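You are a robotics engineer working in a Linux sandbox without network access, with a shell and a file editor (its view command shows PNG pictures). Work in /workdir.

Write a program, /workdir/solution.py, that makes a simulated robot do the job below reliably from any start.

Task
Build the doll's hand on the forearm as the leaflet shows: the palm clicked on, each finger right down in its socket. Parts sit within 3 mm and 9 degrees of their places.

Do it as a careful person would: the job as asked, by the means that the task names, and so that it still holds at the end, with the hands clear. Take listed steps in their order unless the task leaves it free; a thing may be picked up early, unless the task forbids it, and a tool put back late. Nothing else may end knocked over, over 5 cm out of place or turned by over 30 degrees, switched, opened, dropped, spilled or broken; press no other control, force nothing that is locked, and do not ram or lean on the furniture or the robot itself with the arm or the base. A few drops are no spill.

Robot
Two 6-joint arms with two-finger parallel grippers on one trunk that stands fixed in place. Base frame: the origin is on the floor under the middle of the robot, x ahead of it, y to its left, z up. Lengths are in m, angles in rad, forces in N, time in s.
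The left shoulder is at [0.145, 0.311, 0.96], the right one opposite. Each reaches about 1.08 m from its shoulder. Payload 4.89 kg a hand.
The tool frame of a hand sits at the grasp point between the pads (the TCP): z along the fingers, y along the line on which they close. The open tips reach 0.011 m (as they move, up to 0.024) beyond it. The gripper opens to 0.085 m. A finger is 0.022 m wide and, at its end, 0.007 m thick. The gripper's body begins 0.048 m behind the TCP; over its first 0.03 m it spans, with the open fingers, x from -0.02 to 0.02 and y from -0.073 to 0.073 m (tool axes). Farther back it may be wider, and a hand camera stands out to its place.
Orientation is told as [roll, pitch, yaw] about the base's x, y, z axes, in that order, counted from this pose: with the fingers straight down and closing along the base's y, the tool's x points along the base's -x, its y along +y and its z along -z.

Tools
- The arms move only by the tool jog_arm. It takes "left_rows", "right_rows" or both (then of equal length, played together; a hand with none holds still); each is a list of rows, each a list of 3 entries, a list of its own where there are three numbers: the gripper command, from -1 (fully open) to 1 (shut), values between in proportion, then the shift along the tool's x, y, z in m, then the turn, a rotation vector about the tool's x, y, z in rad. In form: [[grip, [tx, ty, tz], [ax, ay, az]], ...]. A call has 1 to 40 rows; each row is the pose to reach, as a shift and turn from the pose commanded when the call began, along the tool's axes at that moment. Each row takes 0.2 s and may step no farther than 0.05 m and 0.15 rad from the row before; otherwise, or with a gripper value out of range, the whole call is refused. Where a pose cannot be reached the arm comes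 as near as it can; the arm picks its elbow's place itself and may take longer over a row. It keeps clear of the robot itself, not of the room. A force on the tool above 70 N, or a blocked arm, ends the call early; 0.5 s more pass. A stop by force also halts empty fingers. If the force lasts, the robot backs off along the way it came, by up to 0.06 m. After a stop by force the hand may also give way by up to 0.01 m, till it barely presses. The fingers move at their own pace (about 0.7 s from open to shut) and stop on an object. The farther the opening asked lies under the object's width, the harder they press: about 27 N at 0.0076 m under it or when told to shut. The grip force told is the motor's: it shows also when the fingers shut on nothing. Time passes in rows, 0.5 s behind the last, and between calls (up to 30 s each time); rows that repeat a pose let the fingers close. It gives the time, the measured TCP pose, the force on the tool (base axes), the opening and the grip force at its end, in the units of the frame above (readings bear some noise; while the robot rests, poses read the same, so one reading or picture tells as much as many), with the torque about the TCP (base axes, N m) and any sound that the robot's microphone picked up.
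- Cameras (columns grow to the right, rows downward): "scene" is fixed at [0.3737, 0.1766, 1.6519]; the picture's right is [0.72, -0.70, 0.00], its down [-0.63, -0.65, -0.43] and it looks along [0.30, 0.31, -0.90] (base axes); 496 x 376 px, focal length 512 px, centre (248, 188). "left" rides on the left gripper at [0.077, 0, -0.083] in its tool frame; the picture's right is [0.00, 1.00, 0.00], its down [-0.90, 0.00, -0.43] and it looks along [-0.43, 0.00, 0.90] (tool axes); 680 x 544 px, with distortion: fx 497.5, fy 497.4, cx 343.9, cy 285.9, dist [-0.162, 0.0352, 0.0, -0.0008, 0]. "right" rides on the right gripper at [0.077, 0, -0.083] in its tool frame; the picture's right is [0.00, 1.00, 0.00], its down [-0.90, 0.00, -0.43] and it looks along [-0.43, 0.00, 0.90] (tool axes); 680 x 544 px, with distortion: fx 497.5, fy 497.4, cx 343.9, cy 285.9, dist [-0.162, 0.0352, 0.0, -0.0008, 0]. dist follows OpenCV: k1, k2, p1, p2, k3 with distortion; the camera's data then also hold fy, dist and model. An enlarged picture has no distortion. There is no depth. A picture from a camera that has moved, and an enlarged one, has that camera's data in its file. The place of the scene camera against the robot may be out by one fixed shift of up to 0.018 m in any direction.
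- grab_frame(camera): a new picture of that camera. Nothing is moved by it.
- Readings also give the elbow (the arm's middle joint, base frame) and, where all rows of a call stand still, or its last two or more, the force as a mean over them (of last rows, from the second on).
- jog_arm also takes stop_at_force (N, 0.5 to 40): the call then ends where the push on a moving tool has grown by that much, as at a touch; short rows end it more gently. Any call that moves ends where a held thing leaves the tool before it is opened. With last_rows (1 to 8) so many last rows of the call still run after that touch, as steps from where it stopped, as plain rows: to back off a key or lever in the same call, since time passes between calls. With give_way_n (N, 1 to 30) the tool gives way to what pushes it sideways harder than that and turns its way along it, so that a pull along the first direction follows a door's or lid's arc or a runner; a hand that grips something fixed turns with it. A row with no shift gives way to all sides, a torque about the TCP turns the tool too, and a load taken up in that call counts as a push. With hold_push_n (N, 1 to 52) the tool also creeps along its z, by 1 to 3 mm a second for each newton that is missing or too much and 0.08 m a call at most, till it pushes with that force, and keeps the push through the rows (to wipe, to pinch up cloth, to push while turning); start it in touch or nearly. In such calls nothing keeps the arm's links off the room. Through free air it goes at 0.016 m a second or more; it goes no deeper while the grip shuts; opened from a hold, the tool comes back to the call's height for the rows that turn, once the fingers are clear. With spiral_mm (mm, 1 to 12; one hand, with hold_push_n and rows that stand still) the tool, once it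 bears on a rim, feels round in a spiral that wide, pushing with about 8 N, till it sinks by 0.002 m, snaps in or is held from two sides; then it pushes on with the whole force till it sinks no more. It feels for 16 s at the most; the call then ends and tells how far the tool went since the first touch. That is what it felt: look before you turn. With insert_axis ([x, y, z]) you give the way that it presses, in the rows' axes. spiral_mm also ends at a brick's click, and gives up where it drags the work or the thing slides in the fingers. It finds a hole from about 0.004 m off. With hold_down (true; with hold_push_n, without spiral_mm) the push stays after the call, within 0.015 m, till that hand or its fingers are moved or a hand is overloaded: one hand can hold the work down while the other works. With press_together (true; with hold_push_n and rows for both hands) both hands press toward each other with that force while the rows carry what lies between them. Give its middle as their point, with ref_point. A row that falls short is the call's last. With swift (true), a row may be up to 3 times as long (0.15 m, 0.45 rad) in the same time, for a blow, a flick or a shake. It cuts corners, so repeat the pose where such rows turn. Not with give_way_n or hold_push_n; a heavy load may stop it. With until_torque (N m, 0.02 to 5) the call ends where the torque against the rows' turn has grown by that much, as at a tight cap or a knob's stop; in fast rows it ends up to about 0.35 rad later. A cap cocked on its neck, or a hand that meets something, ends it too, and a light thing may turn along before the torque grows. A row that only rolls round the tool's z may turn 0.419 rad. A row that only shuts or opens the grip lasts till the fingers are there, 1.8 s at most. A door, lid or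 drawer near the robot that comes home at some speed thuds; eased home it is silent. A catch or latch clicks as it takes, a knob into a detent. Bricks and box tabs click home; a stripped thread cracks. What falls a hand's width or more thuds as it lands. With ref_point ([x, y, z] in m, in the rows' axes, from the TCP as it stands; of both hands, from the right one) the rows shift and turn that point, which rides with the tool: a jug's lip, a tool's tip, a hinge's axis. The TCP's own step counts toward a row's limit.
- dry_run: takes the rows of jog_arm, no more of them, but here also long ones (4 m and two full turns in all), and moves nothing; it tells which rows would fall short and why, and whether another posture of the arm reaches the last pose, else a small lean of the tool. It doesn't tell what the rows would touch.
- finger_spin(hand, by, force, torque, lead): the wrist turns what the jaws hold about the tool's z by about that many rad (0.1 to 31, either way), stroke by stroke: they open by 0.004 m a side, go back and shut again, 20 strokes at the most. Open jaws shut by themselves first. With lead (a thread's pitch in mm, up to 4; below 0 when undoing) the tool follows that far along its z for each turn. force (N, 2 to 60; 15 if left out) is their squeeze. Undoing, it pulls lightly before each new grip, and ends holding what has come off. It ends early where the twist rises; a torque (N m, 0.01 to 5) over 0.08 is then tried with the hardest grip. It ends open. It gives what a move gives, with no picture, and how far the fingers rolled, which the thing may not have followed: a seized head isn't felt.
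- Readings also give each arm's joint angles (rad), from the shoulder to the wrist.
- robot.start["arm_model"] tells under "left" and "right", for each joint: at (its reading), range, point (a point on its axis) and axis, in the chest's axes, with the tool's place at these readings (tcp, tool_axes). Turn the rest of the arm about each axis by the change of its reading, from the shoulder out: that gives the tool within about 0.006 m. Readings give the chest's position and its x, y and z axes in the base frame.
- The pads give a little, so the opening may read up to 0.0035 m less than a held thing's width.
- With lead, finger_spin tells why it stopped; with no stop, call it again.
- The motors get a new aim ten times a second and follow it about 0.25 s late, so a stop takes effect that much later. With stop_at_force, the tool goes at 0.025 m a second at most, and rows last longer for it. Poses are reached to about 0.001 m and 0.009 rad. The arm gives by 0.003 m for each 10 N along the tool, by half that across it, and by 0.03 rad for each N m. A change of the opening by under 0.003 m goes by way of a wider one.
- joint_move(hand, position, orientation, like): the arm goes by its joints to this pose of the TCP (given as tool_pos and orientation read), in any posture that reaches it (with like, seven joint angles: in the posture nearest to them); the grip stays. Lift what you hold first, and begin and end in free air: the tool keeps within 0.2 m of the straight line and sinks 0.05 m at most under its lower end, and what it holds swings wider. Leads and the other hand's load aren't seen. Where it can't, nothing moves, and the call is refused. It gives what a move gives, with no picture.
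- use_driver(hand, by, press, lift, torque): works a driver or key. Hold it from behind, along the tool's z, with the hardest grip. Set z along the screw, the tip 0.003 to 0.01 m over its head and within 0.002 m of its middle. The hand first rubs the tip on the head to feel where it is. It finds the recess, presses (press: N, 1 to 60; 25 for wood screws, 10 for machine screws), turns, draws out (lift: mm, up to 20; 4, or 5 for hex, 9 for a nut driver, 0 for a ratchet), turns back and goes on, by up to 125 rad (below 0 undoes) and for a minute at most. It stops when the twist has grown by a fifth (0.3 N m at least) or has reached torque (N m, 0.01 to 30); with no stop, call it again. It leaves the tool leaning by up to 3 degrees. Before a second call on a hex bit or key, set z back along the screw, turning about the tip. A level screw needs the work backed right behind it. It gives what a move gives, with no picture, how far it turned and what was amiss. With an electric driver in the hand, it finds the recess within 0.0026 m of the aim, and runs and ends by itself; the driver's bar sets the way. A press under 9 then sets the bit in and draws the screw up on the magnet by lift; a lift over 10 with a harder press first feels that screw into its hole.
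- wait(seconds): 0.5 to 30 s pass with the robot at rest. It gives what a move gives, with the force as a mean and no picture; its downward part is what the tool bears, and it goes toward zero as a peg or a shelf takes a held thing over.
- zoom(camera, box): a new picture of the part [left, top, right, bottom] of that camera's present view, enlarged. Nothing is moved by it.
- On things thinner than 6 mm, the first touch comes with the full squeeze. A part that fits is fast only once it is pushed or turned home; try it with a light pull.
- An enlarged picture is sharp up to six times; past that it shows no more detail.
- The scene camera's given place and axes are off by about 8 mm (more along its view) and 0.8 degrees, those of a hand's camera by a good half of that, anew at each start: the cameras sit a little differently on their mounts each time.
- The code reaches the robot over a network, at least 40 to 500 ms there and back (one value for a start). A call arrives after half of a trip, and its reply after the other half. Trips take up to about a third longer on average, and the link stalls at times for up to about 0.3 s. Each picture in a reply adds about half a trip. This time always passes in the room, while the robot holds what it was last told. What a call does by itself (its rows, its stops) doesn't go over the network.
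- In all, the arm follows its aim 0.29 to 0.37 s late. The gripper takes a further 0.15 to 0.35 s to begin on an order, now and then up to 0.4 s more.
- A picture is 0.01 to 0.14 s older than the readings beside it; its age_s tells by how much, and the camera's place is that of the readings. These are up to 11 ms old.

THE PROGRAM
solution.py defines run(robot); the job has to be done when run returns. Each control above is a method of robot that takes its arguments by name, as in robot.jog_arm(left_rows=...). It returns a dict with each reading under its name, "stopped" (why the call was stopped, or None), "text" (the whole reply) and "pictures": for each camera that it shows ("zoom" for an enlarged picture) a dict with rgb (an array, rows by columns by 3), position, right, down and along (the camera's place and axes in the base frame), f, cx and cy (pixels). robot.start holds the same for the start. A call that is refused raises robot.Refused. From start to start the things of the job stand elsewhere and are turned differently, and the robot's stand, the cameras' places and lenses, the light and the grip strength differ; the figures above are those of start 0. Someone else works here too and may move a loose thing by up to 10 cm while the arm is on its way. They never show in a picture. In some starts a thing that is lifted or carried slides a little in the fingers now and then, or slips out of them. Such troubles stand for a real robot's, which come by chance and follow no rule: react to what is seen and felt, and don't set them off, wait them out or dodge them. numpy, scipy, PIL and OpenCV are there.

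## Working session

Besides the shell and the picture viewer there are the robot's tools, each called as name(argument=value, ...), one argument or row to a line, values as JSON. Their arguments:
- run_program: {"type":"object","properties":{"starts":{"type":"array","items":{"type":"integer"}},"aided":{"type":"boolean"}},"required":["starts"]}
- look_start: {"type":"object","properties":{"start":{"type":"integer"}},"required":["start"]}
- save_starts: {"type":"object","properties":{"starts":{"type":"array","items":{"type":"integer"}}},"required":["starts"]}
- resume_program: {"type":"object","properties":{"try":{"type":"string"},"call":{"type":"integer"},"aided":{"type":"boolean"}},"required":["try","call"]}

Start 0 reads:
t: 0.0
left_tool_pos: [0.4232, 0.5324, 0.9941]
left_orientation: [0.0, 0.0, 0.0]
left_force: [0.6, 0.1, -0.3]
left_moment: [-0.03, -0.04, 0.0]
left_opening: 0.0853
left_grip_force: 0.1
left_joint angles: [-0.66, -0.269, 0.0, 2.187, 1.92, 1.571, -0.66]
left_elbow: [-0.0247, 0.344, 1.3676]
right_tool_pos: [0.4716, 0.0483, 0.9928]
right_orientation: [0.0, 0.0, 0.0]
right_force: [-1.0, 0.1, 0.1]
right_moment: [0.03, 0.02, -0.02]
right_opening: 0.0854
right_grip_force: 0.0
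right_joint angles: [0.634, 0.332, 0.0, 1.569, 1.901, 1.571, 0.634]
right_elbow: [0.1653, -0.333, 1.3617]
chest position: [0.0001, -0.0, 0.9599]
chest axes: [[1.0, 0.0, 0.0], [0.0, 1.0, 0.0], [0.0, 0.0, 1.0]]
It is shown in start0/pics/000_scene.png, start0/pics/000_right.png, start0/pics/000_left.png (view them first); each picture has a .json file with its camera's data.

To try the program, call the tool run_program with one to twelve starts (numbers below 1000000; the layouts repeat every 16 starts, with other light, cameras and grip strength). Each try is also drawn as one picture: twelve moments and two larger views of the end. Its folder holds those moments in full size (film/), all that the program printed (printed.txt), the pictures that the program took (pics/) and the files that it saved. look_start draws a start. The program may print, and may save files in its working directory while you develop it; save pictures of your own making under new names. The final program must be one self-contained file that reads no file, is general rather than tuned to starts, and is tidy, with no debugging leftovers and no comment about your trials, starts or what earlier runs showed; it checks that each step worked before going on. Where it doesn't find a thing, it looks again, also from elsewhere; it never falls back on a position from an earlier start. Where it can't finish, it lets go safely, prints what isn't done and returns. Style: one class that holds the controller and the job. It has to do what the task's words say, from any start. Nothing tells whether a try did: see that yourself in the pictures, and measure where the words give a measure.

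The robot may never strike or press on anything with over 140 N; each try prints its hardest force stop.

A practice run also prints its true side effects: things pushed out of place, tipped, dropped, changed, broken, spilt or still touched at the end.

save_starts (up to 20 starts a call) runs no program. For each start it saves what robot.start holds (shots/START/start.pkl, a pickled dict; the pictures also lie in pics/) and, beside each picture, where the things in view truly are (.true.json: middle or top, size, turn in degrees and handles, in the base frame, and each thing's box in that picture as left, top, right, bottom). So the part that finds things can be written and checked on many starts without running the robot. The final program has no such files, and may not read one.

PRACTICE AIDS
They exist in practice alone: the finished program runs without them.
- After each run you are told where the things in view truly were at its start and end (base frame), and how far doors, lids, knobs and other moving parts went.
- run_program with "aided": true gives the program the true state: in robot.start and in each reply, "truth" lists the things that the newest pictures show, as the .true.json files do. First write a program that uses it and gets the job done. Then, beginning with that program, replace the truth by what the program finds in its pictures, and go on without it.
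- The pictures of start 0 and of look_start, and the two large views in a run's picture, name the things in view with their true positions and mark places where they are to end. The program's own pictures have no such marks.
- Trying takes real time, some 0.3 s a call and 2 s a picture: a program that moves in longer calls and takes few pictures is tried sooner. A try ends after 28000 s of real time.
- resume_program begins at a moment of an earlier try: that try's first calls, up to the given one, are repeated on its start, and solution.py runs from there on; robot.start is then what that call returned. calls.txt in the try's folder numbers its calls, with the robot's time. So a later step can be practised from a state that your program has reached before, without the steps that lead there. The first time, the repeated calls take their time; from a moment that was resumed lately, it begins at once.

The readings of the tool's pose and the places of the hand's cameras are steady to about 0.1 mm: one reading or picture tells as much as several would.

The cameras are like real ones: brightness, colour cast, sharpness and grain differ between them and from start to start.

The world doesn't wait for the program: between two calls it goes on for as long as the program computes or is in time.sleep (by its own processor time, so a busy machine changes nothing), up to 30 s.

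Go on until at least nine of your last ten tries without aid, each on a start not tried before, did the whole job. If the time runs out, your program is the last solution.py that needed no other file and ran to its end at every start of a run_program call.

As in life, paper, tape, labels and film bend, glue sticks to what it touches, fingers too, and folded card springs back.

```bash
cd /workdir; ls -laR . | head -50; cat start0/pics/*.json; nproc; free -g; python3 -c "import cv2, scipy, numpy; print(cv2.__version__, scipy.__version__, numpy.__version__)"; python3 --version; pip list 2>/dev/null
```

```text
.:
total 16
drwxr-xr-x  4 agent agent 4096 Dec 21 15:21 .
drwxr-xr-x 22 root  root  4096 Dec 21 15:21 ..
drwxr-xr-x  2 agent agent 4096 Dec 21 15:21 pics
drwxr-xr-x  3 agent agent 4096 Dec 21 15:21 start0

./pics:
total 8
drwxr-xr-x 2 agent agent 4096 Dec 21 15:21 .
drwxr-xr-x 4 agent agent 4096 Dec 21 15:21 ..

./start0:
total 12
drwxr-xr-x 3 agent agent 4096 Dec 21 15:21 .
drwxr-xr-x 4 agent agent 4096 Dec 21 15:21 ..
drwxr-xr-x 2 agent agent 4096 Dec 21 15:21 pics

./start0/pics:
total 1168
drwxr-xr-x 2 agent agent   4096 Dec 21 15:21 .
drwxr-xr-x 3 agent agent   4096 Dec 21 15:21 ..
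-rw-r--r-- 1 agent agent    267 Jan  1  1970 000_left.json
-rw-r--r-- 1 agent agent 427897 Jan  1  1970 000_left.png
-rw-r--r-- 1 agent agent    269 Jan  1  1970 000_right.json
-rw-r--r-- 1 agent agent 439554 Jan  1  1970 000_right.png
-rw-r--r-- 1 agent agent    197 Jan  1  1970 000_scene.json
-rw-r--r-- 1 agent agent 299662 Jan  1  1970 000_scene.png
{"position": [0.3461, 0.5323, 1.077], "right": [-0.0003, 1.0, 0.0005], "down": [0.9024, -0.0, 0.4308], "along": [0.4308, 0.0006, -0.9024], "f": 497.5, "cx": 343.9, "cy": 285.9, "fy": 497.4, "dist": [-0.162, 0.0352, 0.0, -0.0008, 0], "model": "radial", "age_s": 0.122}{"position": [0.3959, 0.0485, 1.0766], "right": [-0.0011, 1.0, 0.0006], "down": [0.9025, 0.0007, 0.4306], "along": [0.4306, 0.001, -0.9025], "f": 497.5, "cx": 343.9, "cy": 285.9, "fy": 497.4, "dist": [-0.162, 0.0352, 0.0, -0.0008, 0], "model": "radial", "age_s": 0.106}{"position": [0.3737, 0.1766, 1.6519], "right": [0.716, -0.6981, 0.0], "down": [-0.6308, -0.6471, -0.4282], "along": [0.2989, 0.3066, -0.9037], "f": 512.1, "cx": 248.0, "cy": 188.0, "age_s": 0.112}2
               total        used        free      shared  buff/cache   available
Mem:               3           0           3           0           0           3
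Swap:              0           0           0
4.12.0 1.16.1 2.3.5
Python 3.13.15
```

View /workdir/start0/pics/000_scene.png

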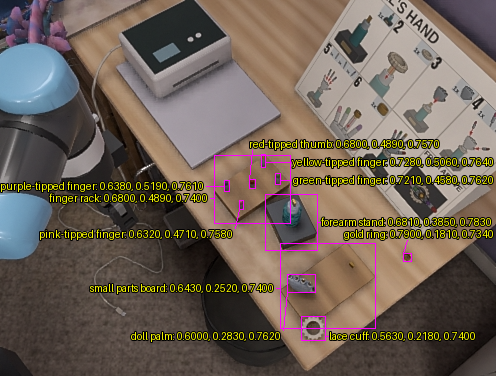

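View /workdir/start0/pics/000_right.png

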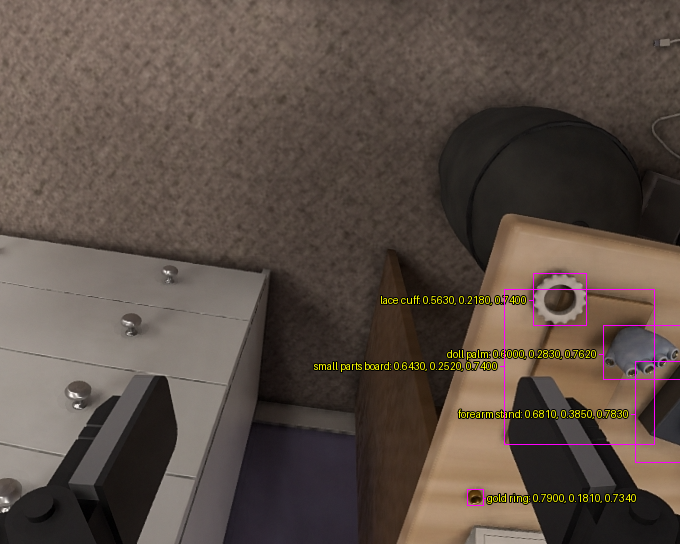

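View /workdir/start0/pics/000_left.png

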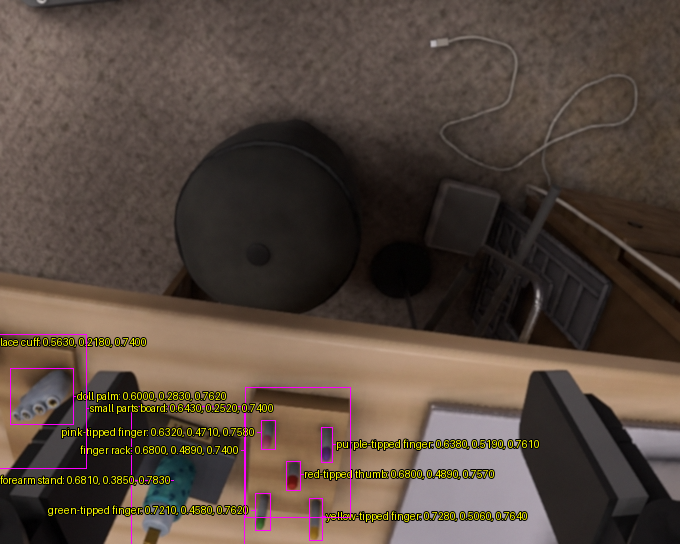

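save_starts(
  starts=[0,1,2,3,4,5,6,7,8,9,10,11,12,13,14,15],
)

```text
shots/0: start.pkl, pics/000_scene.true.json, pics/000_right.true.json, pics/000_left.true.json
shots/1: start.pkl, pics/000_scene.true.json, pics/000_right.true.json, pics/000_left.true.json
shots/2: start.pkl, pics/000_scene.true.json, pics/000_right.true.json, pics/000_left.true.json
shots/3: start.pkl, pics/000_scene.true.json, pics/000_right.true.json, pics/000_left.true.json
shots/4: start.pkl, pics/000_scene.true.json, pics/000_right.true.json, pics/000_left.true.json
shots/5: start.pkl, pics/000_scene.true.json, pics/000_right.true.json, pics/000_left.true.json
shots/6: start.pkl, pics/000_scene.true.json, pics/000_right.true.json, pics/000_left.true.json
shots/7: start.pkl, pics/000_scene.true.json, pics/000_right.true.json, pics/000_left.true.json
shots/8: start.pkl, pics/000_scene.true.json, pics/000_right.true.json, pics/000_left.true.json
shots/9: start.pkl, pics/000_scene.true.json, pics/000_right.true.json, pics/000_left.true.json
shots/10: start.pkl, pics/000_scene.true.json, pics/000_right.true.json, pics/000_left.true.json
shots/11: start.pkl, pics/000_scene.true.json, pics/000_right.true.json, pics/000_left.true.json
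shots/12: start.pkl, pics/000_scene.true.json, pics/000_right.true.json, pics/000_left.true.json
shots/13: start.pkl, pics/000_scene.true.json, pics/000_right.true.json, pics/000_left.true.json
shots/14: start.pkl, pics/000_scene.true.json, pics/000_right.true.json, pics/000_left.true.json
shots/15: start.pkl, pics/000_scene.true.json, pics/000_right.true.json, pics/000_left.true.json
```

look_start(
  start=1,
)

```text
t: 0.0
left_tool_pos: [0.4188, 0.5078, 1.0436]
left_orientation: [0.0, 0.0, 0.0]
left_force: [0.1, -0.8, -0.2]
left_moment: [0.01, 0.03, -0.01]
left_opening: 0.0853
left_grip_force: 0.2
left_joint angles: [-0.611, -0.337, 0.0, 2.101, 1.765, 1.571, -0.611]
left_elbow: [-0.0478, 0.3333, 1.361]
right_tool_pos: [0.4699, 0.0623, 1.0622]
right_orientation: [0.0, 0.0, 0.0]
right_force: [-0.9, 0.0, 0.4]
right_moment: [-0.01, 0.0, -0.01]
right_opening: 0.0852
right_grip_force: 0.1
right_joint angles: [0.653, 0.314, 0.0, 1.41, 1.724, 1.571, 0.653]
right_elbow: [0.1589, -0.3353, 1.3623]
chest position: [0.0001, 0.0001, 0.9601]
chest axes: [[1.0, 0.0, 0.0], [0.0, 1.0, 0.0], [0.0, 0.0, 1.0]]
pictures: runs/002_start1/pics/000_scene.png, runs/002_start1/pics/000_right.png, runs/002_start1/pics/000_left.png
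```

```bash
cd /workdir; ls -R shots/0; cat shots/0/pics/000_scene.true.json; echo; python3 -c "
import pickle
s=pickle.load(open('shots/0/start.pkl','rb'))
for k,v in s.items():
    if k=='pictures':
        for c,p in v.items(): print(c,{a:(b.shape if a=='rgb' else b) for a,b in p.items()})
    else: print(k,repr(v))
"
```

```text
shots/0:
pics
start.pkl

shots/0/pics:
000_left.json
000_left.png
000_left.true.json
000_right.json
000_right.png
000_right.true.json
000_scene.json
000_scene.png
000_scene.true.json
{"time_s": 0.0, "things": [{"name": "forearm stand", "centre": [0.681, 0.385, 0.783], "size": [0.09, 0.07, 0.107], "yaw": -113.0, "tilt": 0, "foot_top_z": [0.73, 0.837], "box": [265, 194, 317, 250]}, {"name": "lace cuff", "centre": [0.563, 0.218, 0.74], "size": [0.039, 0.039, 0.01], "yaw": -9.0, "tilt": 18, "foot_top_z": [0.727, 0.753], "box": [301, 316, 325, 340]}, {"name": "purple-tipped finger", "centre": [0.638, 0.519, 0.761], "size": [0.008, 0.008, 0.048], "yaw": -98.0, "tilt": 0, "foot_top_z": [0.737, 0.785], "box": [224, 180, 229, 191]}, {"name": "pink-tipped finger", "centre": [0.632, 0.471, 0.758], "size": [0.008, 0.008, 0.042], "yaw": -98.0, "tilt": 0, "foot_top_z": [0.737, 0.779], "box": [239, 200, 243, 209]}, {"name": "red-tipped thumb", "centre": [0.68, 0.489, 0.757], "size": [0.01, 0.01, 0.04], "yaw": -98.0, "tilt": 0, "foot_top_z": [0.737, 0.777], "box": [249, 179, 255, 188]}, {"name": "yellow-tipped finger", "centre": [0.728, 0.506, 0.764], "size": [0.008, 0.008, 0.055], "yaw": -98.0, "tilt": 0, "foot_top_z": [0.737, 0.792], "box": [261, 154, 265, 167]}, {"name": "green-tipped finger", "centre": [0.721, 0.458, 0.762], "size": [0.008, 0.008, 0.05], "yaw": -98.0, "tilt": 0, "foot_top_z": [0.737, 0.787], "box": [275, 173, 280, 184]}, {"name": "gold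 ring", "centre": [0.79, 0.181, 0.734], "size": [0.014, 0.014, 0.008], "yaw": 141.0, "tilt": 0, "foot_top_z": [0.73, 0.738], "box": [403, 253, 411, 261]}, {"name": "doll palm", "centre": [0.6, 0.283, 0.762], "size": [0.055, 0.018, 0.048], "yaw": -69.0, "tilt": 0, "foot_top_z": [0.738, 0.786], "box": [287, 274, 315, 292]}, {"name": "finger rack", "centre": [0.68, 0.489, 0.74], "size": [0.08, 0.13, 0.02], "yaw": -98.0, "tilt": 0, "foot_top_z": [0.73, 0.75], "box": [214, 155, 290, 223]}, {"name": "small parts board", "centre": [0.643, 0.252, 0.74], "size": [0.084, 0.16, 0.02], "yaw": -99.0, "tilt": 0, "foot_top_z": [0.73, 0.75], "box": [280, 243, 375, 328]}]}
stopped None
text 't: 0.0\nleft_tool_pos: [0.4232, 0.5324, 0.9941]\nleft_orientation: [0.0, 0.0, 0.0]\nleft_force: [0.6, 0.1, -0.3]\nleft_moment: [-0.03, -0.04, 0.0]\nleft_opening: 0.0853\nleft_grip_force: 0.1\nleft_joint angles: [-0.66, -0.269, 0.0, 2.187, 1.92, 1.571, -0.66]\nleft_elbow: [-0.0247, 0.344, 1.3676]\nright_tool_pos: [0.4716, 0.0483, 0.9928]\nright_orientation: [0.0, 0.0, 0.0]\nright_force: [-1.0, 0.1, 0.1]\nright_moment: [0.03, 0.02, -0.02]\nright_opening: 0.0854\nright_grip_force: 0.0\nright_joint angles: [0.634, 0.332, 0.0, 1.569, 1.901, 1.571, 0.634]\nright_elbow: [0.1653, -0.333, 1.3617]\nchest position: [0.0001, -0.0, 0.9599]\nchest axes: [[1.0, 0.0, 0.0], [0.0, 1.0, 0.0], [0.0, 0.0, 1.0]]'
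t 0.0
left_tool_pos [0.4232, 0.5324, 0.9941]
left_orientation [0.0, 0.0, 0.0]
left_force [0.6, 0.1, -0.3]
left_moment [-0.03, -0.04, 0.0]
left_opening 0.0853
left_grip_force 0.1
left_joint angles [-0.66, -0.269, 0.0, 2.187, 1.92, 1.571, -0.66]
left_elbow [-0.0247, 0.344, 1.3676]
right_tool_pos [0.4716, 0.0483, 0.9928]
right_orientation [0.0, 0.0, 0.0]
right_force [-1.0, 0.1, 0.1]
right_moment [0.03, 0.02, -0.02]
right_opening 0.0854
right_grip_force 0.0
right_joint angles [0.634, 0.332, 0.0, 1.569, 1.901, 1.571, 0.634]
right_elbow [0.1653, -0.333, 1.3617]
chest position [0.0001, -0.0, 0.9599]
chest axes [[1.0, 0.0, 0.0], [0.0, 1.0, 0.0], [0.0, 0.0, 1.0]]
scene {'position': array([0.3737, 0.1766, 1.6519]), 'right': array([ 0.716 , -0.6981,  0.    ]), 'down': array([-0.6308, -0.6471, -0.4282]), 'along': array([ 0.2989,  0.3066, -0.9037]), 'f': 512.1, 'cx': 248.0, 'cy': 188.0, 'age_s': 0.112, 'rgb': (376, 496, 3)}
right {'position': array([0.3959, 0.0485, 1.0766]), 'right': array([-1.1e-03,  1.0e+00,  6.0e-04]), 'down': array([9.025e-01, 7.000e-04, 4.306e-01]), 'along': array([ 0.4306,  0.001 , -0.9025]), 'f': 497.5, 'cx': 343.9, 'cy': 285.9, 'fy': 497.4, 'dist': array([-0.162 ,  0.0352,  0.    , -0.0008,  0.    ]), 'model': 'radial', 'age_s': 0.106, 'rgb': (544, 680, 3)}
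left {'position': array([0.3461, 0.5323, 1.077 ]), 'right': array([-3.e-04,  1.e+00,  5.e-04]), 'down': array([ 0.9024, -0.    ,  0.4308]), 'along': array([ 4.308e-01,  6.000e-04, -9.024e-01]), 'f': 497.5, 'cx': 343.9, 'cy': 285.9, 'fy': 497.4, 'dist': array([-0.162 ,  0.0352,  0.    , -0.0008,  0.    ]), 'model': 'radial', 'age_s': 0.122, 'rgb': (544, 680, 3)}
arm_model {'left': {'at': [-0.65991, -0.26791, 0.0, 2.18742, 1.91934, 1.5708, -0.66026], 'range': [[-2.96706, 2.96706], [-1.65806, 1.95477], [0.0, 0.0], [0.03491, 2.86234], [-1.15192, 4.76475], [-2.96706, 2.96706], [-3.05433, 3.05433]], 'point': [[0.06, 0.42, 0.0], [0.1446, 0.311, 0.0], [0.1446, 0.311, 0.0], [-0.0246, 0.3455, 0.4098], [0.2665, 0.5713, 0.2759], [0.3443, 0.471, 0.2759], [0.4233, 0.5323, 0.1759]], 'axis': [[0.0, 0.0, -1.0], [-0.613, 0.7901, 0.0], [0.0, 0.0, 0.0], [-0.613, 0.7901, 0.0], [0.613, -0.7901, 0.0], [0.7901, 0.613, 0.0], [0.0001, 0.0, 1.0]], 'slides': [False, False, False, False, False, False, False], 'tcp': [0.4233, 0.5323, 0.0339], 'tool_axes': [[-1.0, 0.0004, 0.0001], [0.0004, 1.0, 0.0], [-0.0001, 0.0, -1.0]]}, 'right': {'at': [0.63303, 0.33091, 0.0, 1.56975, 1.90084, 1.5708, 0.63303], 'range': [[-2.96706, 2.96706], [-1.65806, 1.95477], [0.0, 0.0], [0.03491, 2.86234], [-1.15192, 4.76475], [-2.96706, 2.96706], [-3.05433, 3.05433]], 'point': [[0.06, -0.42, 0.0], [-0.0216, -0.3087, 0.0], [-0.0216, -0.3087, 0.0], [0.1672, -0.3327, 0.4019], [0.4662, -0.1133, 0.2749], [0.3911, -0.0109, 0.2749], [0.4717, 0.0483, 0.1749]], 'axis': [[0.0, 0.0, 1.0], [-0.5916, 0.8062, 0.0], [0.0, 0.0, 0.0], [-0.5916, 0.8062, 0.0], [0.5916, -0.8062, 0.0], [-0.8062, -0.5916, -0.0001], [0.0001, 0.0001, -1.0]], 'slides': [False, False, False, False, False, False, False], 'tcp': [0.4717, 0.0483, 0.0329], 'tool_axes': [[-1.0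, 0.0, -0.0001], [0.0, 1.0, 0.0001], [0.0001, 0.0001, -1.0]]}}
```

```bash
cd /workdir; mkdir -p v; python3 -c "
import pickle,numpy as np,cv2
for g in range(2):
    ims=[pickle.load(open(f'shots/{i}/start.pkl','rb'))['pictures']['scene']['rgb'] for i in range(g*8,g*8+8)]
    print([i.shape for i in ims])
    H=max(i.shape[0] for i in ims);W=max(i.shape[1] for i in ims)
    ims=[np.pad(i,((0,H-i.shape[0]),(0,W-i.shape[1]),(0,0))) for i in ims]+[np.zeros((H,W,3),np.uint8)]
    m=np.vstack([np.hstack(ims[r*3:r*3+3]) for r in range(3)])
    cv2.imwrite(f'v/scenes{g}.png',m[...,::-1])
"
```

```text
[(376, 496, 3), (376, 496, 3), (376, 496, 3), (376, 496, 3), (376, 496, 3), (376, 496, 3), (376, 496, 3), (376, 496, 3)]
[(376, 496, 3), (376, 496, 3), (376, 496, 3), (376, 496, 3), (376, 496, 3), (376, 496, 3), (376, 496, 3), (376, 496, 3)]
```

View /workdir/v/scenes0.png

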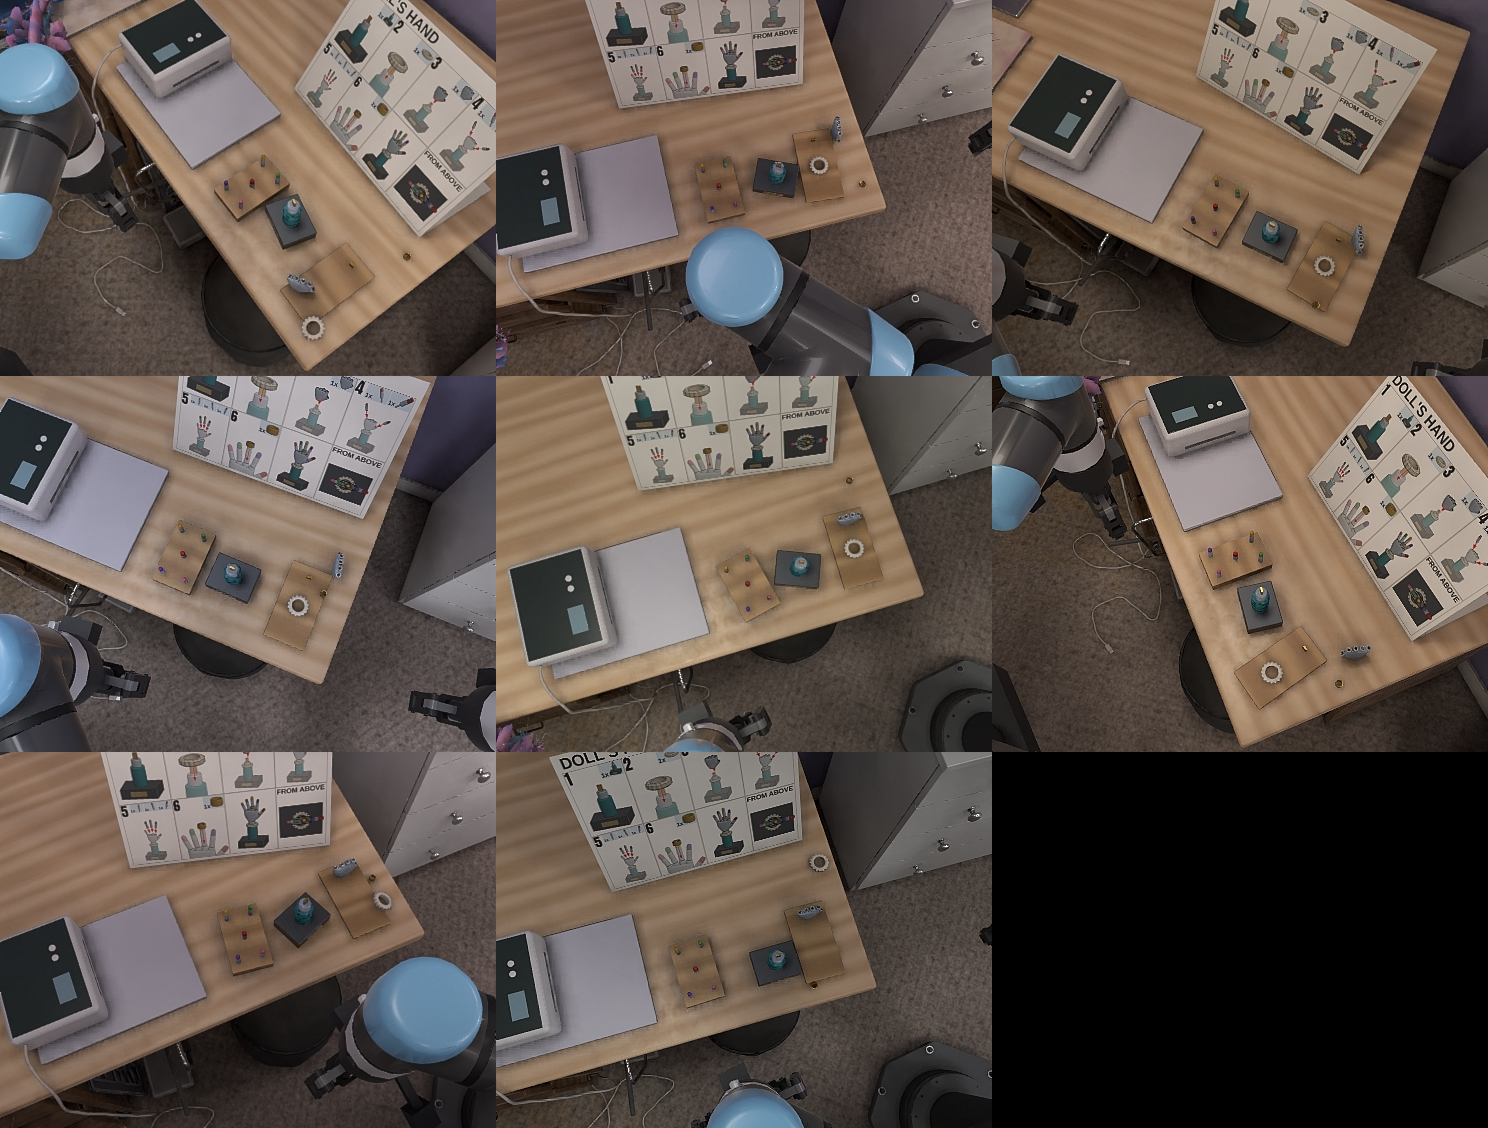

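View /workdir/v/scenes1.png

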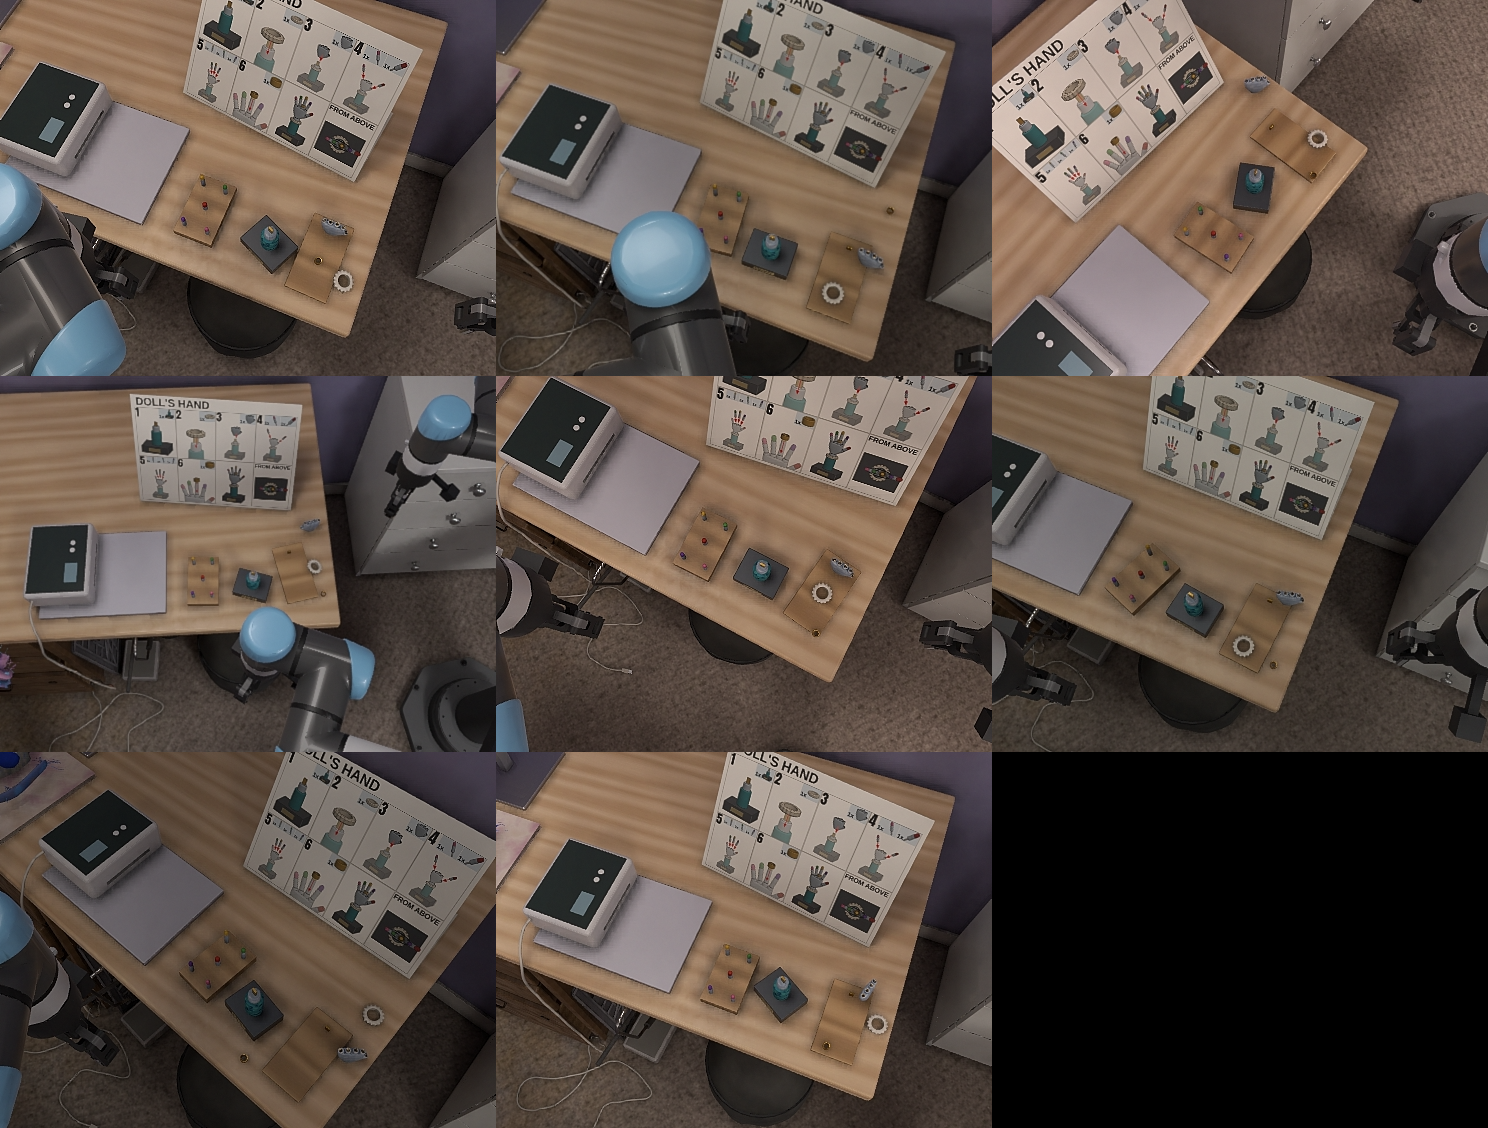

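```bash
cd /workdir; python3 -c "
import json,pickle,numpy as np
for i in range(16):
    s=pickle.load(open(f'shots/{i}/start.pkl','rb'))
    T={}
    for c in ['scene','left','right']:
        for t in json.load(open(f'shots/{i}/pics/000_{c}.true.json'))['things']: T[t['name']]=t
    print('==',i,s['left_tool_pos'],s['right_tool_pos'],s['chest position'],s['pictures']['scene']['position'],s['pictures']['scene']['f'],s['pictures']['left']['f'])
    for n in sorted(T):
        t=T[n]; print('  ',n[:14],t['centre'],t['size'],t['yaw'],t['tilt'],t['foot_top_z'])
" | cut -c1-150 | head -100
```

```text
== 0 [0.4232, 0.5324, 0.9941] [0.4716, 0.0483, 0.9928] [0.0001, -0.0, 0.9599] [0.3737 0.1766 1.6519] 512.1 497.5
   doll palm [0.6, 0.283, 0.762] [0.055, 0.018, 0.048] -69.0 0 [0.738, 0.786]
   finger rack [0.68, 0.489, 0.74] [0.08, 0.13, 0.02] -98.0 0 [0.73, 0.75]
   forearm stand [0.681, 0.385, 0.783] [0.09, 0.07, 0.107] -113.0 0 [0.73, 0.837]
   gold ring [0.79, 0.181, 0.734] [0.014, 0.014, 0.008] 141.0 0 [0.73, 0.738]
   green-tipped f [0.721, 0.458, 0.762] [0.008, 0.008, 0.05] -98.0 0 [0.737, 0.787]
   lace cuff [0.563, 0.218, 0.74] [0.039, 0.039, 0.01] -9.0 18 [0.727, 0.753]
   pink-tipped fi [0.632, 0.471, 0.758] [0.008, 0.008, 0.042] -98.0 0 [0.737, 0.779]
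   purple-tipped  [0.638, 0.519, 0.761] [0.008, 0.008, 0.048] -98.0 0 [0.737, 0.785]
   red-tipped thu [0.68, 0.489, 0.757] [0.01, 0.01, 0.04] -98.0 0 [0.737, 0.777]
   small parts bo [0.643, 0.252, 0.74] [0.084, 0.16, 0.02] -99.0 0 [0.73, 0.75]
   yellow-tipped  [0.728, 0.506, 0.764] [0.008, 0.008, 0.055] -98.0 0 [0.737, 0.792]
== 1 [0.4188, 0.5078, 1.0436] [0.4699, 0.0623, 1.0622] [0.0001, 0.0001, 0.9601] [0.3814 0.5152 1.6823] 461.5 497.5
   doll palm [0.664, 0.17, 0.754] [0.055, 0.018, 0.048] 159.0 0 [0.73, 0.778]
   finger rack [0.646, 0.456, 0.74] [0.08, 0.13, 0.02] -99.0 0 [0.73, 0.75]
   forearm stand [0.621, 0.335, 0.783] [0.09, 0.07, 0.107] -123.0 0 [0.73, 0.837]
   gold ring [0.538, 0.167, 0.734] [0.014, 0.014, 0.008] -43.0 0 [0.73, 0.738]
   green-tipped f [0.687, 0.425, 0.762] [0.008, 0.008, 0.05] -99.0 0 [0.737, 0.787]
   lace cuff [0.611, 0.238, 0.743] [0.039, 0.039, 0.01] -104.0 0 [0.738, 0.748]
   pink-tipped fi [0.598, 0.439, 0.758] [0.008, 0.008, 0.042] -99.0 0 [0.737, 0.779]
   purple-tipped  [0.605, 0.487, 0.761] [0.008, 0.008, 0.048] -99.0 0 [0.737, 0.785]
   red-tipped thu [0.646, 0.456, 0.757] [0.01, 0.01, 0.04] -99.0 0 [0.737, 0.777]
   small parts bo [0.614, 0.237, 0.74] [0.084, 0.16, 0.02] -104.0 0 [0.73, 0.75]
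   yellow-tipped  [0.694, 0.473, 0.764] [0.008, 0.008, 0.055] -99.0 0 [0.737, 0.792]
== 2 [0.4117, 0.6294, 1.086] [0.4653, 0.0905, 1.0458] [-0.0002, -0.0, 0.9601] [0.4073 0.3651 1.7172] 507.6 497.5
   doll palm [0.7, 0.207, 0.762] [0.055, 0.018, 0.048] -165.0 0 [0.738, 0.786]
   forearm stand [0.662, 0.373, 0.783] [0.09, 0.07, 0.107] -99.0 0 [0.73, 0.837]
   gold ring [0.56, 0.255, 0.742] [0.014, 0.014, 0.008] 32.0 0 [0.738, 0.746]
   green-tipped f [0.723, 0.458, 0.762] [0.008, 0.008, 0.05] -103.0 0 [0.737, 0.787]
   lace cuff [0.637, 0.256, 0.743] [0.039, 0.039, 0.01] -104.0 0 [0.738, 0.748]
   pink-tipped fi [0.636, 0.478, 0.758] [0.008, 0.008, 0.042] -103.0 0 [0.737, 0.779]
   purple-tipped  [0.646, 0.525, 0.761] [0.008, 0.008, 0.048] -103.0 0 [0.737, 0.785]
   red-tipped thu [0.685, 0.491, 0.757] [0.01, 0.01, 0.04] -103.0 0 [0.737, 0.777]
   small parts bo [0.641, 0.255, 0.74] [0.084, 0.16, 0.02] -104.0 0 [0.73, 0.75]
   yellow-tipped  [0.734, 0.505, 0.764] [0.008, 0.008, 0.055] -103.0 0 [0.737, 0.792]
== 3 [0.4103, 0.5335, 1.0705] [0.4681, 0.0758, 1.0199] [0.0002, 0.0, 0.9599] [0.4485 0.3633 1.6932] 499.9 497.5
   doll palm [0.698, 0.229, 0.754] [0.055, 0.018, 0.048] 3.0 0 [0.73, 0.778]
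   finger rack [0.646, 0.527, 0.74] [0.08, 0.13, 0.02] -99.0 0 [0.73, 0.75]
   forearm stand [0.627, 0.423, 0.783] [0.09, 0.07, 0.107] -100.0 0 [0.73, 0.837]
   gold ring [0.639, 0.245, 0.742] [0.014, 0.014, 0.008] 66.0 0 [0.738, 0.746]
   green-tipped f [0.687, 0.496, 0.762] [0.008, 0.008, 0.05] -99.0 0 [0.737, 0.787]
   lace cuff [0.604, 0.288, 0.743] [0.039, 0.039, 0.01] -99.0 0 [0.738, 0.748]
   pink-tipped fi [0.598, 0.51, 0.758] [0.008, 0.008, 0.042] -99.0 0 [0.737, 0.779]
   purple-tipped  [0.605, 0.557, 0.761] [0.008, 0.008, 0.048] -99.0 0 [0.737, 0.785]
   red-tipped thu [0.646, 0.527, 0.757] [0.01, 0.01, 0.04] -99.0 0 [0.737, 0.777]
   small parts bo [0.608, 0.288, 0.74] [0.084, 0.16, 0.02] -99.0 0 [0.73, 0.75]
   yellow-tipped  [0.694, 0.543, 0.764] [0.008, 0.008, 0.055] -99.0 0 [0.737, 0.792]
== 4 [0.4743, 0.636, 1.0415] [0.5565, 0.0669, 1.0285] [0.0001, -0.0001, 0.96] [0.5404 0.5495 1.7141] 484.3 497.5
   closed laptop [0.762, 0.746, 0.738] [0.23, 0.32, 0.016] -9.0 0 [0.73, 0.745]
   doll palm [0.711, 0.251, 0.762] [0.055, 0.018, 0.048] -101.0 0 [0.738, 0.786]
   finger rack [0.679, 0.496, 0.74] [0.08, 0.13, 0.02] -87.0 0 [0.73, 0.75]
   forearm stand [0.663, 0.391, 0.783] [0.09, 0.07, 0.107] -121.0 0 [0.73, 0.837]
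   gold ring [0.789, 0.203, 0.734] [0.014, 0.014, 0.008] -48.0 0 [0.73, 0.738]
   green-tipped f [0.725, 0.475, 0.762] [0.008, 0.008, 0.05] -87.0 0 [0.737, 0.787]
   lace cuff [0.653, 0.266, 0.743] [0.039, 0.039, 0.01] -101.0 0 [0.738, 0.748]
   pink-tipped fi [0.635, 0.469, 0.758] [0.008, 0.008, 0.042] -87.0 0 [0.737, 0.779]
   purple-tipped  [0.632, 0.517, 0.761] [0.008, 0.008, 0.048] -87.0 0 [0.737, 0.785]
   red-tipped thu [0.679, 0.496, 0.757] [0.01, 0.01, 0.04] -87.0 0 [0.737, 0.777]
   small parts bo [0.657, 0.265, 0.74] [0.084, 0.16, 0.02] -101.0 0 [0.73, 0.75]
   yellow-tipped  [0.722, 0.523, 0.764] [0.008, 0.008, 0.055] -87.0 0 [0.737, 0.792]
== 5 [0.4523, 0.5881, 1.0248] [0.5603, 0.0106, 1.0059] [0.0, 0.0001, 0.9601] [0.4222 0.1434 1.6905] 516.5 497.5
   closed laptop [0.726, 0.782, 0.738] [0.23, 0.32, 0.016] -9.0 0 [0.73, 0.745]
   doll palm [0.737, 0.245, 0.754] [0.055, 0.018, 0.048] 155.0 0 [0.73, 0.778]
   finger rack [0.646, 0.527, 0.74] [0.08, 0.13, 0.02] -99.0 0 [0.73, 0.75]
   forearm stand [0.634, 0.415, 0.783] [0.09, 0.07, 0.107] -107.0 0 [0.73, 0.837]
   gold ring [0.683, 0.212, 0.734] [0.014, 0.014, 0.008] -165.0 0 [0.73, 0.738]
   green-tipped f [0.687, 0.496, 0.762] [0.008, 0.008, 0.05] -99.0 0 [0.737, 0.787]
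   lace cuff [0.585, 0.293, 0.743] [0.039, 0.039, 0.01] 162.0 0 [0.738, 0.748]
   pink-tipped fi [0.598, 0.51, 0.758] [0.008, 0.008, 0.042] -99.0 0 [0.737, 0.779]
   purple-tipped  [0.605, 0.557, 0.761] [0.008, 0.008, 0.048] -99.0 0 [0.737, 0.785]
   red-tipped thu [0.646, 0.527, 0.757] [0.01, 0.01, 0.04] -99.0 0 [0.737, 0.777]
   small parts bo [0.607, 0.296, 0.74] [0.084, 0.16, 0.02] -86.0 0 [0.73, 0.75]
   yellow-tipped  [0.694, 0.543, 0.764] [0.008, 0.008, 0.055] -99.0 0 [0.737, 0.792]
== 6 [0.3754, 0.5082, 1.025] [0.4711, 0.0552, 0.9833] [-0.0, -0.0001, 0.9598] [0.3695 0.6464 1.6761] 516.5 497.5
   doll palm [0.698, 0.24, 0.762] [0.055, 0.018, 0.048] -99.0 0 [0.738, 0.786]
   finger rack [0.683, 0.486, 0.74] [0.08, 0.13, 0.02] -107.0 0 [0.73, 0.75]
   forearm stand [0.656, 0.37, 0.783] [0.09, 0.07, 0.107] -78.0 0 [0.73, 0.837]
   gold ring [0.659, 0.193, 0.734] [0.014, 0.014, 0.008] 120.0 0 [0.73, 0.738]
   green-tipped f [0.719, 0.45, 0.762] [0.008, 0.008, 0.05] -107.0 0 [0.737, 0.787]
   lace cuff [0.604, 0.211, 0.741] [0.039, 0.039, 0.01] 114.0 24 [0.726, 0.757]
   pink-tipped fi [0.633, 0.477, 0.758] [0.008, 0.008, 0.042] -107.0 0 [0.737, 0.779]
   purple-tipped  [0.647, 0.523, 0.761] [0.008, 0.008, 0.048] -107.0 0 [0.737, 0.785]
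   red-tipped thu [0.683, 0.486, 0.757] [0.01, 0.01, 0.04] -107.0 0 [0.737, 0.777]
   small parts bo [0.643, 0.252, 0.74] [0.084, 0.16, 0.02] -99.0 0 [0.73, 0.75]
   yellow-tipped  [0.733, 0.496, 0.764] [0.008, 0.008, 0.055] -107.0 0 [0.737, 0.792]
== 7 [0.4075, 0.5326, 1.0235] [0.4704, 0.0602, 0.9901] [-0.0002, -0.0, 0.9599] [0.4719 0.5269 1.6883] 476.3 497.5
   doll palm [0.663, 0.275, 0.762] [0.055, 0.018, 0.048] -99.0 0 [0.738, 0.786]
   finger rack [0.65, 0.531, 0.74] [0.08, 0.13, 0.02] -97.0 0 [0.73, 0.75]
   forearm stand [0.598, 0.381, 0.783] [0.09, 0.07, 0.107] -98.0 0 [0.73, 0.837]
   gold ring [0.527, 0.329, 0.738] [0.014, 0.014, 0.008] 14.0 41 [0.729, 0.747]
   green-tipped f [0.692, 0.502, 0.762] [0.008, 0.008, 0.05] -97.0 0 [0.737, 0.787]
   lace cuff [0.757, 0.202, 0.735] [0.039, 0.039, 0.01] 60.0 0 [0.73, 0.74]
   pink-tipped fi [0.603, 0.513, 0.758] [0.008, 0.008, 0.042] -97.0 0 [0.737, 0.779]
   purple-tipped  [0.608, 0.561, 0.761] [0.008, 0.008, 0.048] -97.0 0 [0.737, 0.785]
   red-tipped thu [0.65, 0.531, 0.757] [0.01, 0.01, 0.04] -97.0 0 [0.737, 0.777]
   small parts bo [0.608, 0.288, 0.74] [0.084, 0.16, 0.02] -99.0 0 [0.73, 0.75]
   yellow-tipped  [0.698, 0.55, 0.764] [0.008, 0.008, 0.055] -97.0 0 [0.737, 0.792]
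== 8 [0.4125, 0.6001, 1.0357] [0.4684, 0.0739, 1.0422] [-0.0001, -0.0001, 0.9599] [0.3146 0.3535 1.7048] 516.5 497.5
   doll palm [0.659, 0.274, 0.762] [0.055, 0.018, 0.048] -101.0 0 [0.738, 0.786]
   finger rack [0.646, 0.527, 0.74] [0.08, 0.13, 0.02] -99.0 0 [0.73, 0.75]
```

```bash
cd /workdir; python3 -c "
import json,pickle,numpy as np
for i in range(16):
    s=pickle.load(open(f'shots/{i}/start.pkl','rb'))
    T={}
    for c in ['scene','left','right']:
        for t in json.load(open(f'shots/{i}/pics/000_{c}.true.json'))['things']: T[t['name']]=t
    print('==',i, list(T)[11:])
    for n in ['forearm stand','doll palm','lace cuff','gold ring','small parts board','finger rack']:
        if n in T:
            t=T[n]; print('  ',n[:14],t['centre'],t['yaw'],t['tilt'],t['foot_top_z'])
" | tail -62
cat > solution.py <<'EOF'
import numpy as np, pickle
from scipy.spatial.transform import Rotation as Rot
R0=np.diag([-1.,1,-1])
def pose(r,h):
    return np.array(r[h+'_tool_pos']), Rot.from_euler('xyz',r[h+'_orientation']).as_matrix()@R0
def run(robot):
    s=robot.start
    print(s.keys()); print([a for a in dir(robot) if not a.startswith('_')])
    print(s.get('truth'))
    r=robot.zoom(camera='scene',box=[130,390-390,310,135])
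    print(r['text'], {k:(v if k!='rgb' else v.shape) for k,v in r['pictures']['zoom'].items()})
    st={'r':s}
    def go(h,p,R):
        p0,Ra=pose(st['r'],h)
        d=Ra.T@(np.array(p)-p0); w=Rot.from_matrix(Ra.T@R).as_rotvec()
        n=int(max(np.linalg.norm(d)/0.04,np.linalg.norm(w)/0.12))+1
        rows=[[-1,list(d*(i+1)/n),list(w*(i+1)/n)] for i in range(n)]
        r=robot.jog_arm(**{h+'_rows':rows}); st['r']=r
        print(r['text']); print(r.keys(), r['pictures'].keys())
        return r
    # leaflet
    R=Rot.from_euler('xyz',[0,-0.5,0]).as_matrix()@R0
    go('left',[0.70,0.40,1.02],R)
    r=robot.grab_frame(camera='left')
    print(r['text'])
    for b in [[0,0,340,272],[340,0,680,272],[0,272,340,544],[340,272,680,544]]:
        r=robot.zoom(camera='left',box=b)
    print(r['text'], {k:(v if k!='rgb' else v.shape) for k,v in r['pictures']['zoom'].items()})
    go('left',[0.62,0.40,0.92],R0)
    r=robot.grab_frame(camera='left')
EOF
```

```text
   finger rack [0.683, 0.486, 0.74] -107.0 0 [0.73, 0.75]
== 7 []
   forearm stand [0.598, 0.381, 0.783] -98.0 0 [0.73, 0.837]
   doll palm [0.663, 0.275, 0.762] -99.0 0 [0.738, 0.786]
   lace cuff [0.757, 0.202, 0.735] 60.0 0 [0.73, 0.74]
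   gold ring [0.527, 0.329, 0.738] 14.0 41 [0.729, 0.747]
   small parts bo [0.608, 0.288, 0.74] -99.0 0 [0.73, 0.75]
   finger rack [0.65, 0.531, 0.74] -97.0 0 [0.73, 0.75]
== 8 []
   forearm stand [0.604, 0.39, 0.783] -124.0 0 [0.73, 0.837]
   doll palm [0.659, 0.274, 0.762] -101.0 0 [0.738, 0.786]
   lace cuff [0.567, 0.238, 0.739] 14.0 15 [0.728, 0.751]
   gold ring [0.593, 0.291, 0.742] -28.0 0 [0.738, 0.746]
   small parts bo [0.605, 0.289, 0.74] -101.0 0 [0.73, 0.75]
   finger rack [0.646, 0.527, 0.74] -99.0 0 [0.73, 0.75]
== 9 []
   forearm stand [0.656, 0.389, 0.783] -98.0 0 [0.73, 0.837]
   doll palm [0.678, 0.205, 0.762] -110.0 0 [0.738, 0.786]
   lace cuff [0.606, 0.262, 0.743] 103.0 0 [0.738, 0.748]
   gold ring [0.798, 0.171, 0.734] -70.0 0 [0.73, 0.738]
   small parts bo [0.643, 0.252, 0.74] -99.0 0 [0.73, 0.75]
   finger rack [0.705, 0.496, 0.74] -93.0 0 [0.73, 0.75]
== 10 []
   forearm stand [0.664, 0.376, 0.783] -68.0 0 [0.73, 0.837]
   doll palm [0.771, 0.177, 0.754] -139.0 0 [0.73, 0.778]
   lace cuff [0.605, 0.219, 0.743] -4.0 0 [0.738, 0.748]
   gold ring [0.576, 0.293, 0.742] -3.0 0 [0.738, 0.746]
   small parts bo [0.643, 0.252, 0.74] -99.0 0 [0.73, 0.75]
== 11 []
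   forearm stand [0.825, 0.206, 0.783] -162.0 0 [0.73, 0.837]
   doll palm [0.787, -0.021, 0.754] 49.0 0 [0.73, 0.778]
   lace cuff [0.717, 0.071, 0.74] -175.0 16 [0.727, 0.752]
   gold ring [0.66, 0.122, 0.734] -22.0 0 [0.73, 0.738]
   small parts bo [0.753, 0.112, 0.74] -133.0 0 [0.73, 0.75]
   finger rack [0.939, 0.265, 0.74] -146.0 0 [0.73, 0.75]
== 12 []
   forearm stand [0.627, 0.337, 0.783] -99.0 0 [0.73, 0.837]
   doll palm [0.686, 0.19, 0.762] -106.0 0 [0.738, 0.786]
   lace cuff [0.63, 0.211, 0.743] -106.0 0 [0.738, 0.748]
   gold ring [0.55, 0.199, 0.742] -169.0 0 [0.738, 0.746]
   small parts bo [0.634, 0.209, 0.74] -106.0 0 [0.73, 0.75]
   finger rack [0.649, 0.463, 0.74] -97.0 0 [0.73, 0.75]
== 13 []
   forearm stand [0.65, 0.373, 0.783] -106.0 0 [0.73, 0.837]
   doll palm [0.714, 0.201, 0.762] -86.0 0 [0.738, 0.786]
   lace cuff [0.604, 0.265, 0.743] 80.0 0 [0.738, 0.748]
   gold ring [0.585, 0.202, 0.734] -23.0 0 [0.73, 0.738]
   small parts bo [0.65, 0.25, 0.74] -103.0 0 [0.73, 0.75]
   finger rack [0.688, 0.493, 0.74] -118.0 0 [0.73, 0.75]
== 14 []
   forearm stand [0.657, 0.376, 0.783] -110.0 0 [0.73, 0.837]
   doll palm [0.677, 0.185, 0.754] -61.0 0 [0.73, 0.778]
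   lace cuff [0.77, 0.185, 0.735] -126.0 0 [0.73, 0.74]
   gold ring [0.573, 0.344, 0.734] 142.0 0 [0.73, 0.738]
   small parts bo [0.643, 0.252, 0.74] -99.0 0 [0.73, 0.75]
   finger rack [0.698, 0.483, 0.74] -104.0 0 [0.73, 0.75]
== 15 []
   forearm stand [0.844, 0.199, 0.783] -175.0 0 [0.73, 0.837]
   doll palm [0.752, 0.052, 0.762] -73.0 0 [0.738, 0.786]
   lace cuff [0.69, 0.07, 0.735] 127.0 0 [0.73, 0.74]
   gold ring [0.709, 0.184, 0.742] 140.0 0 [0.738, 0.746]
   small parts bo [0.733, 0.123, 0.74] -144.0 0 [0.73, 0.75]
```

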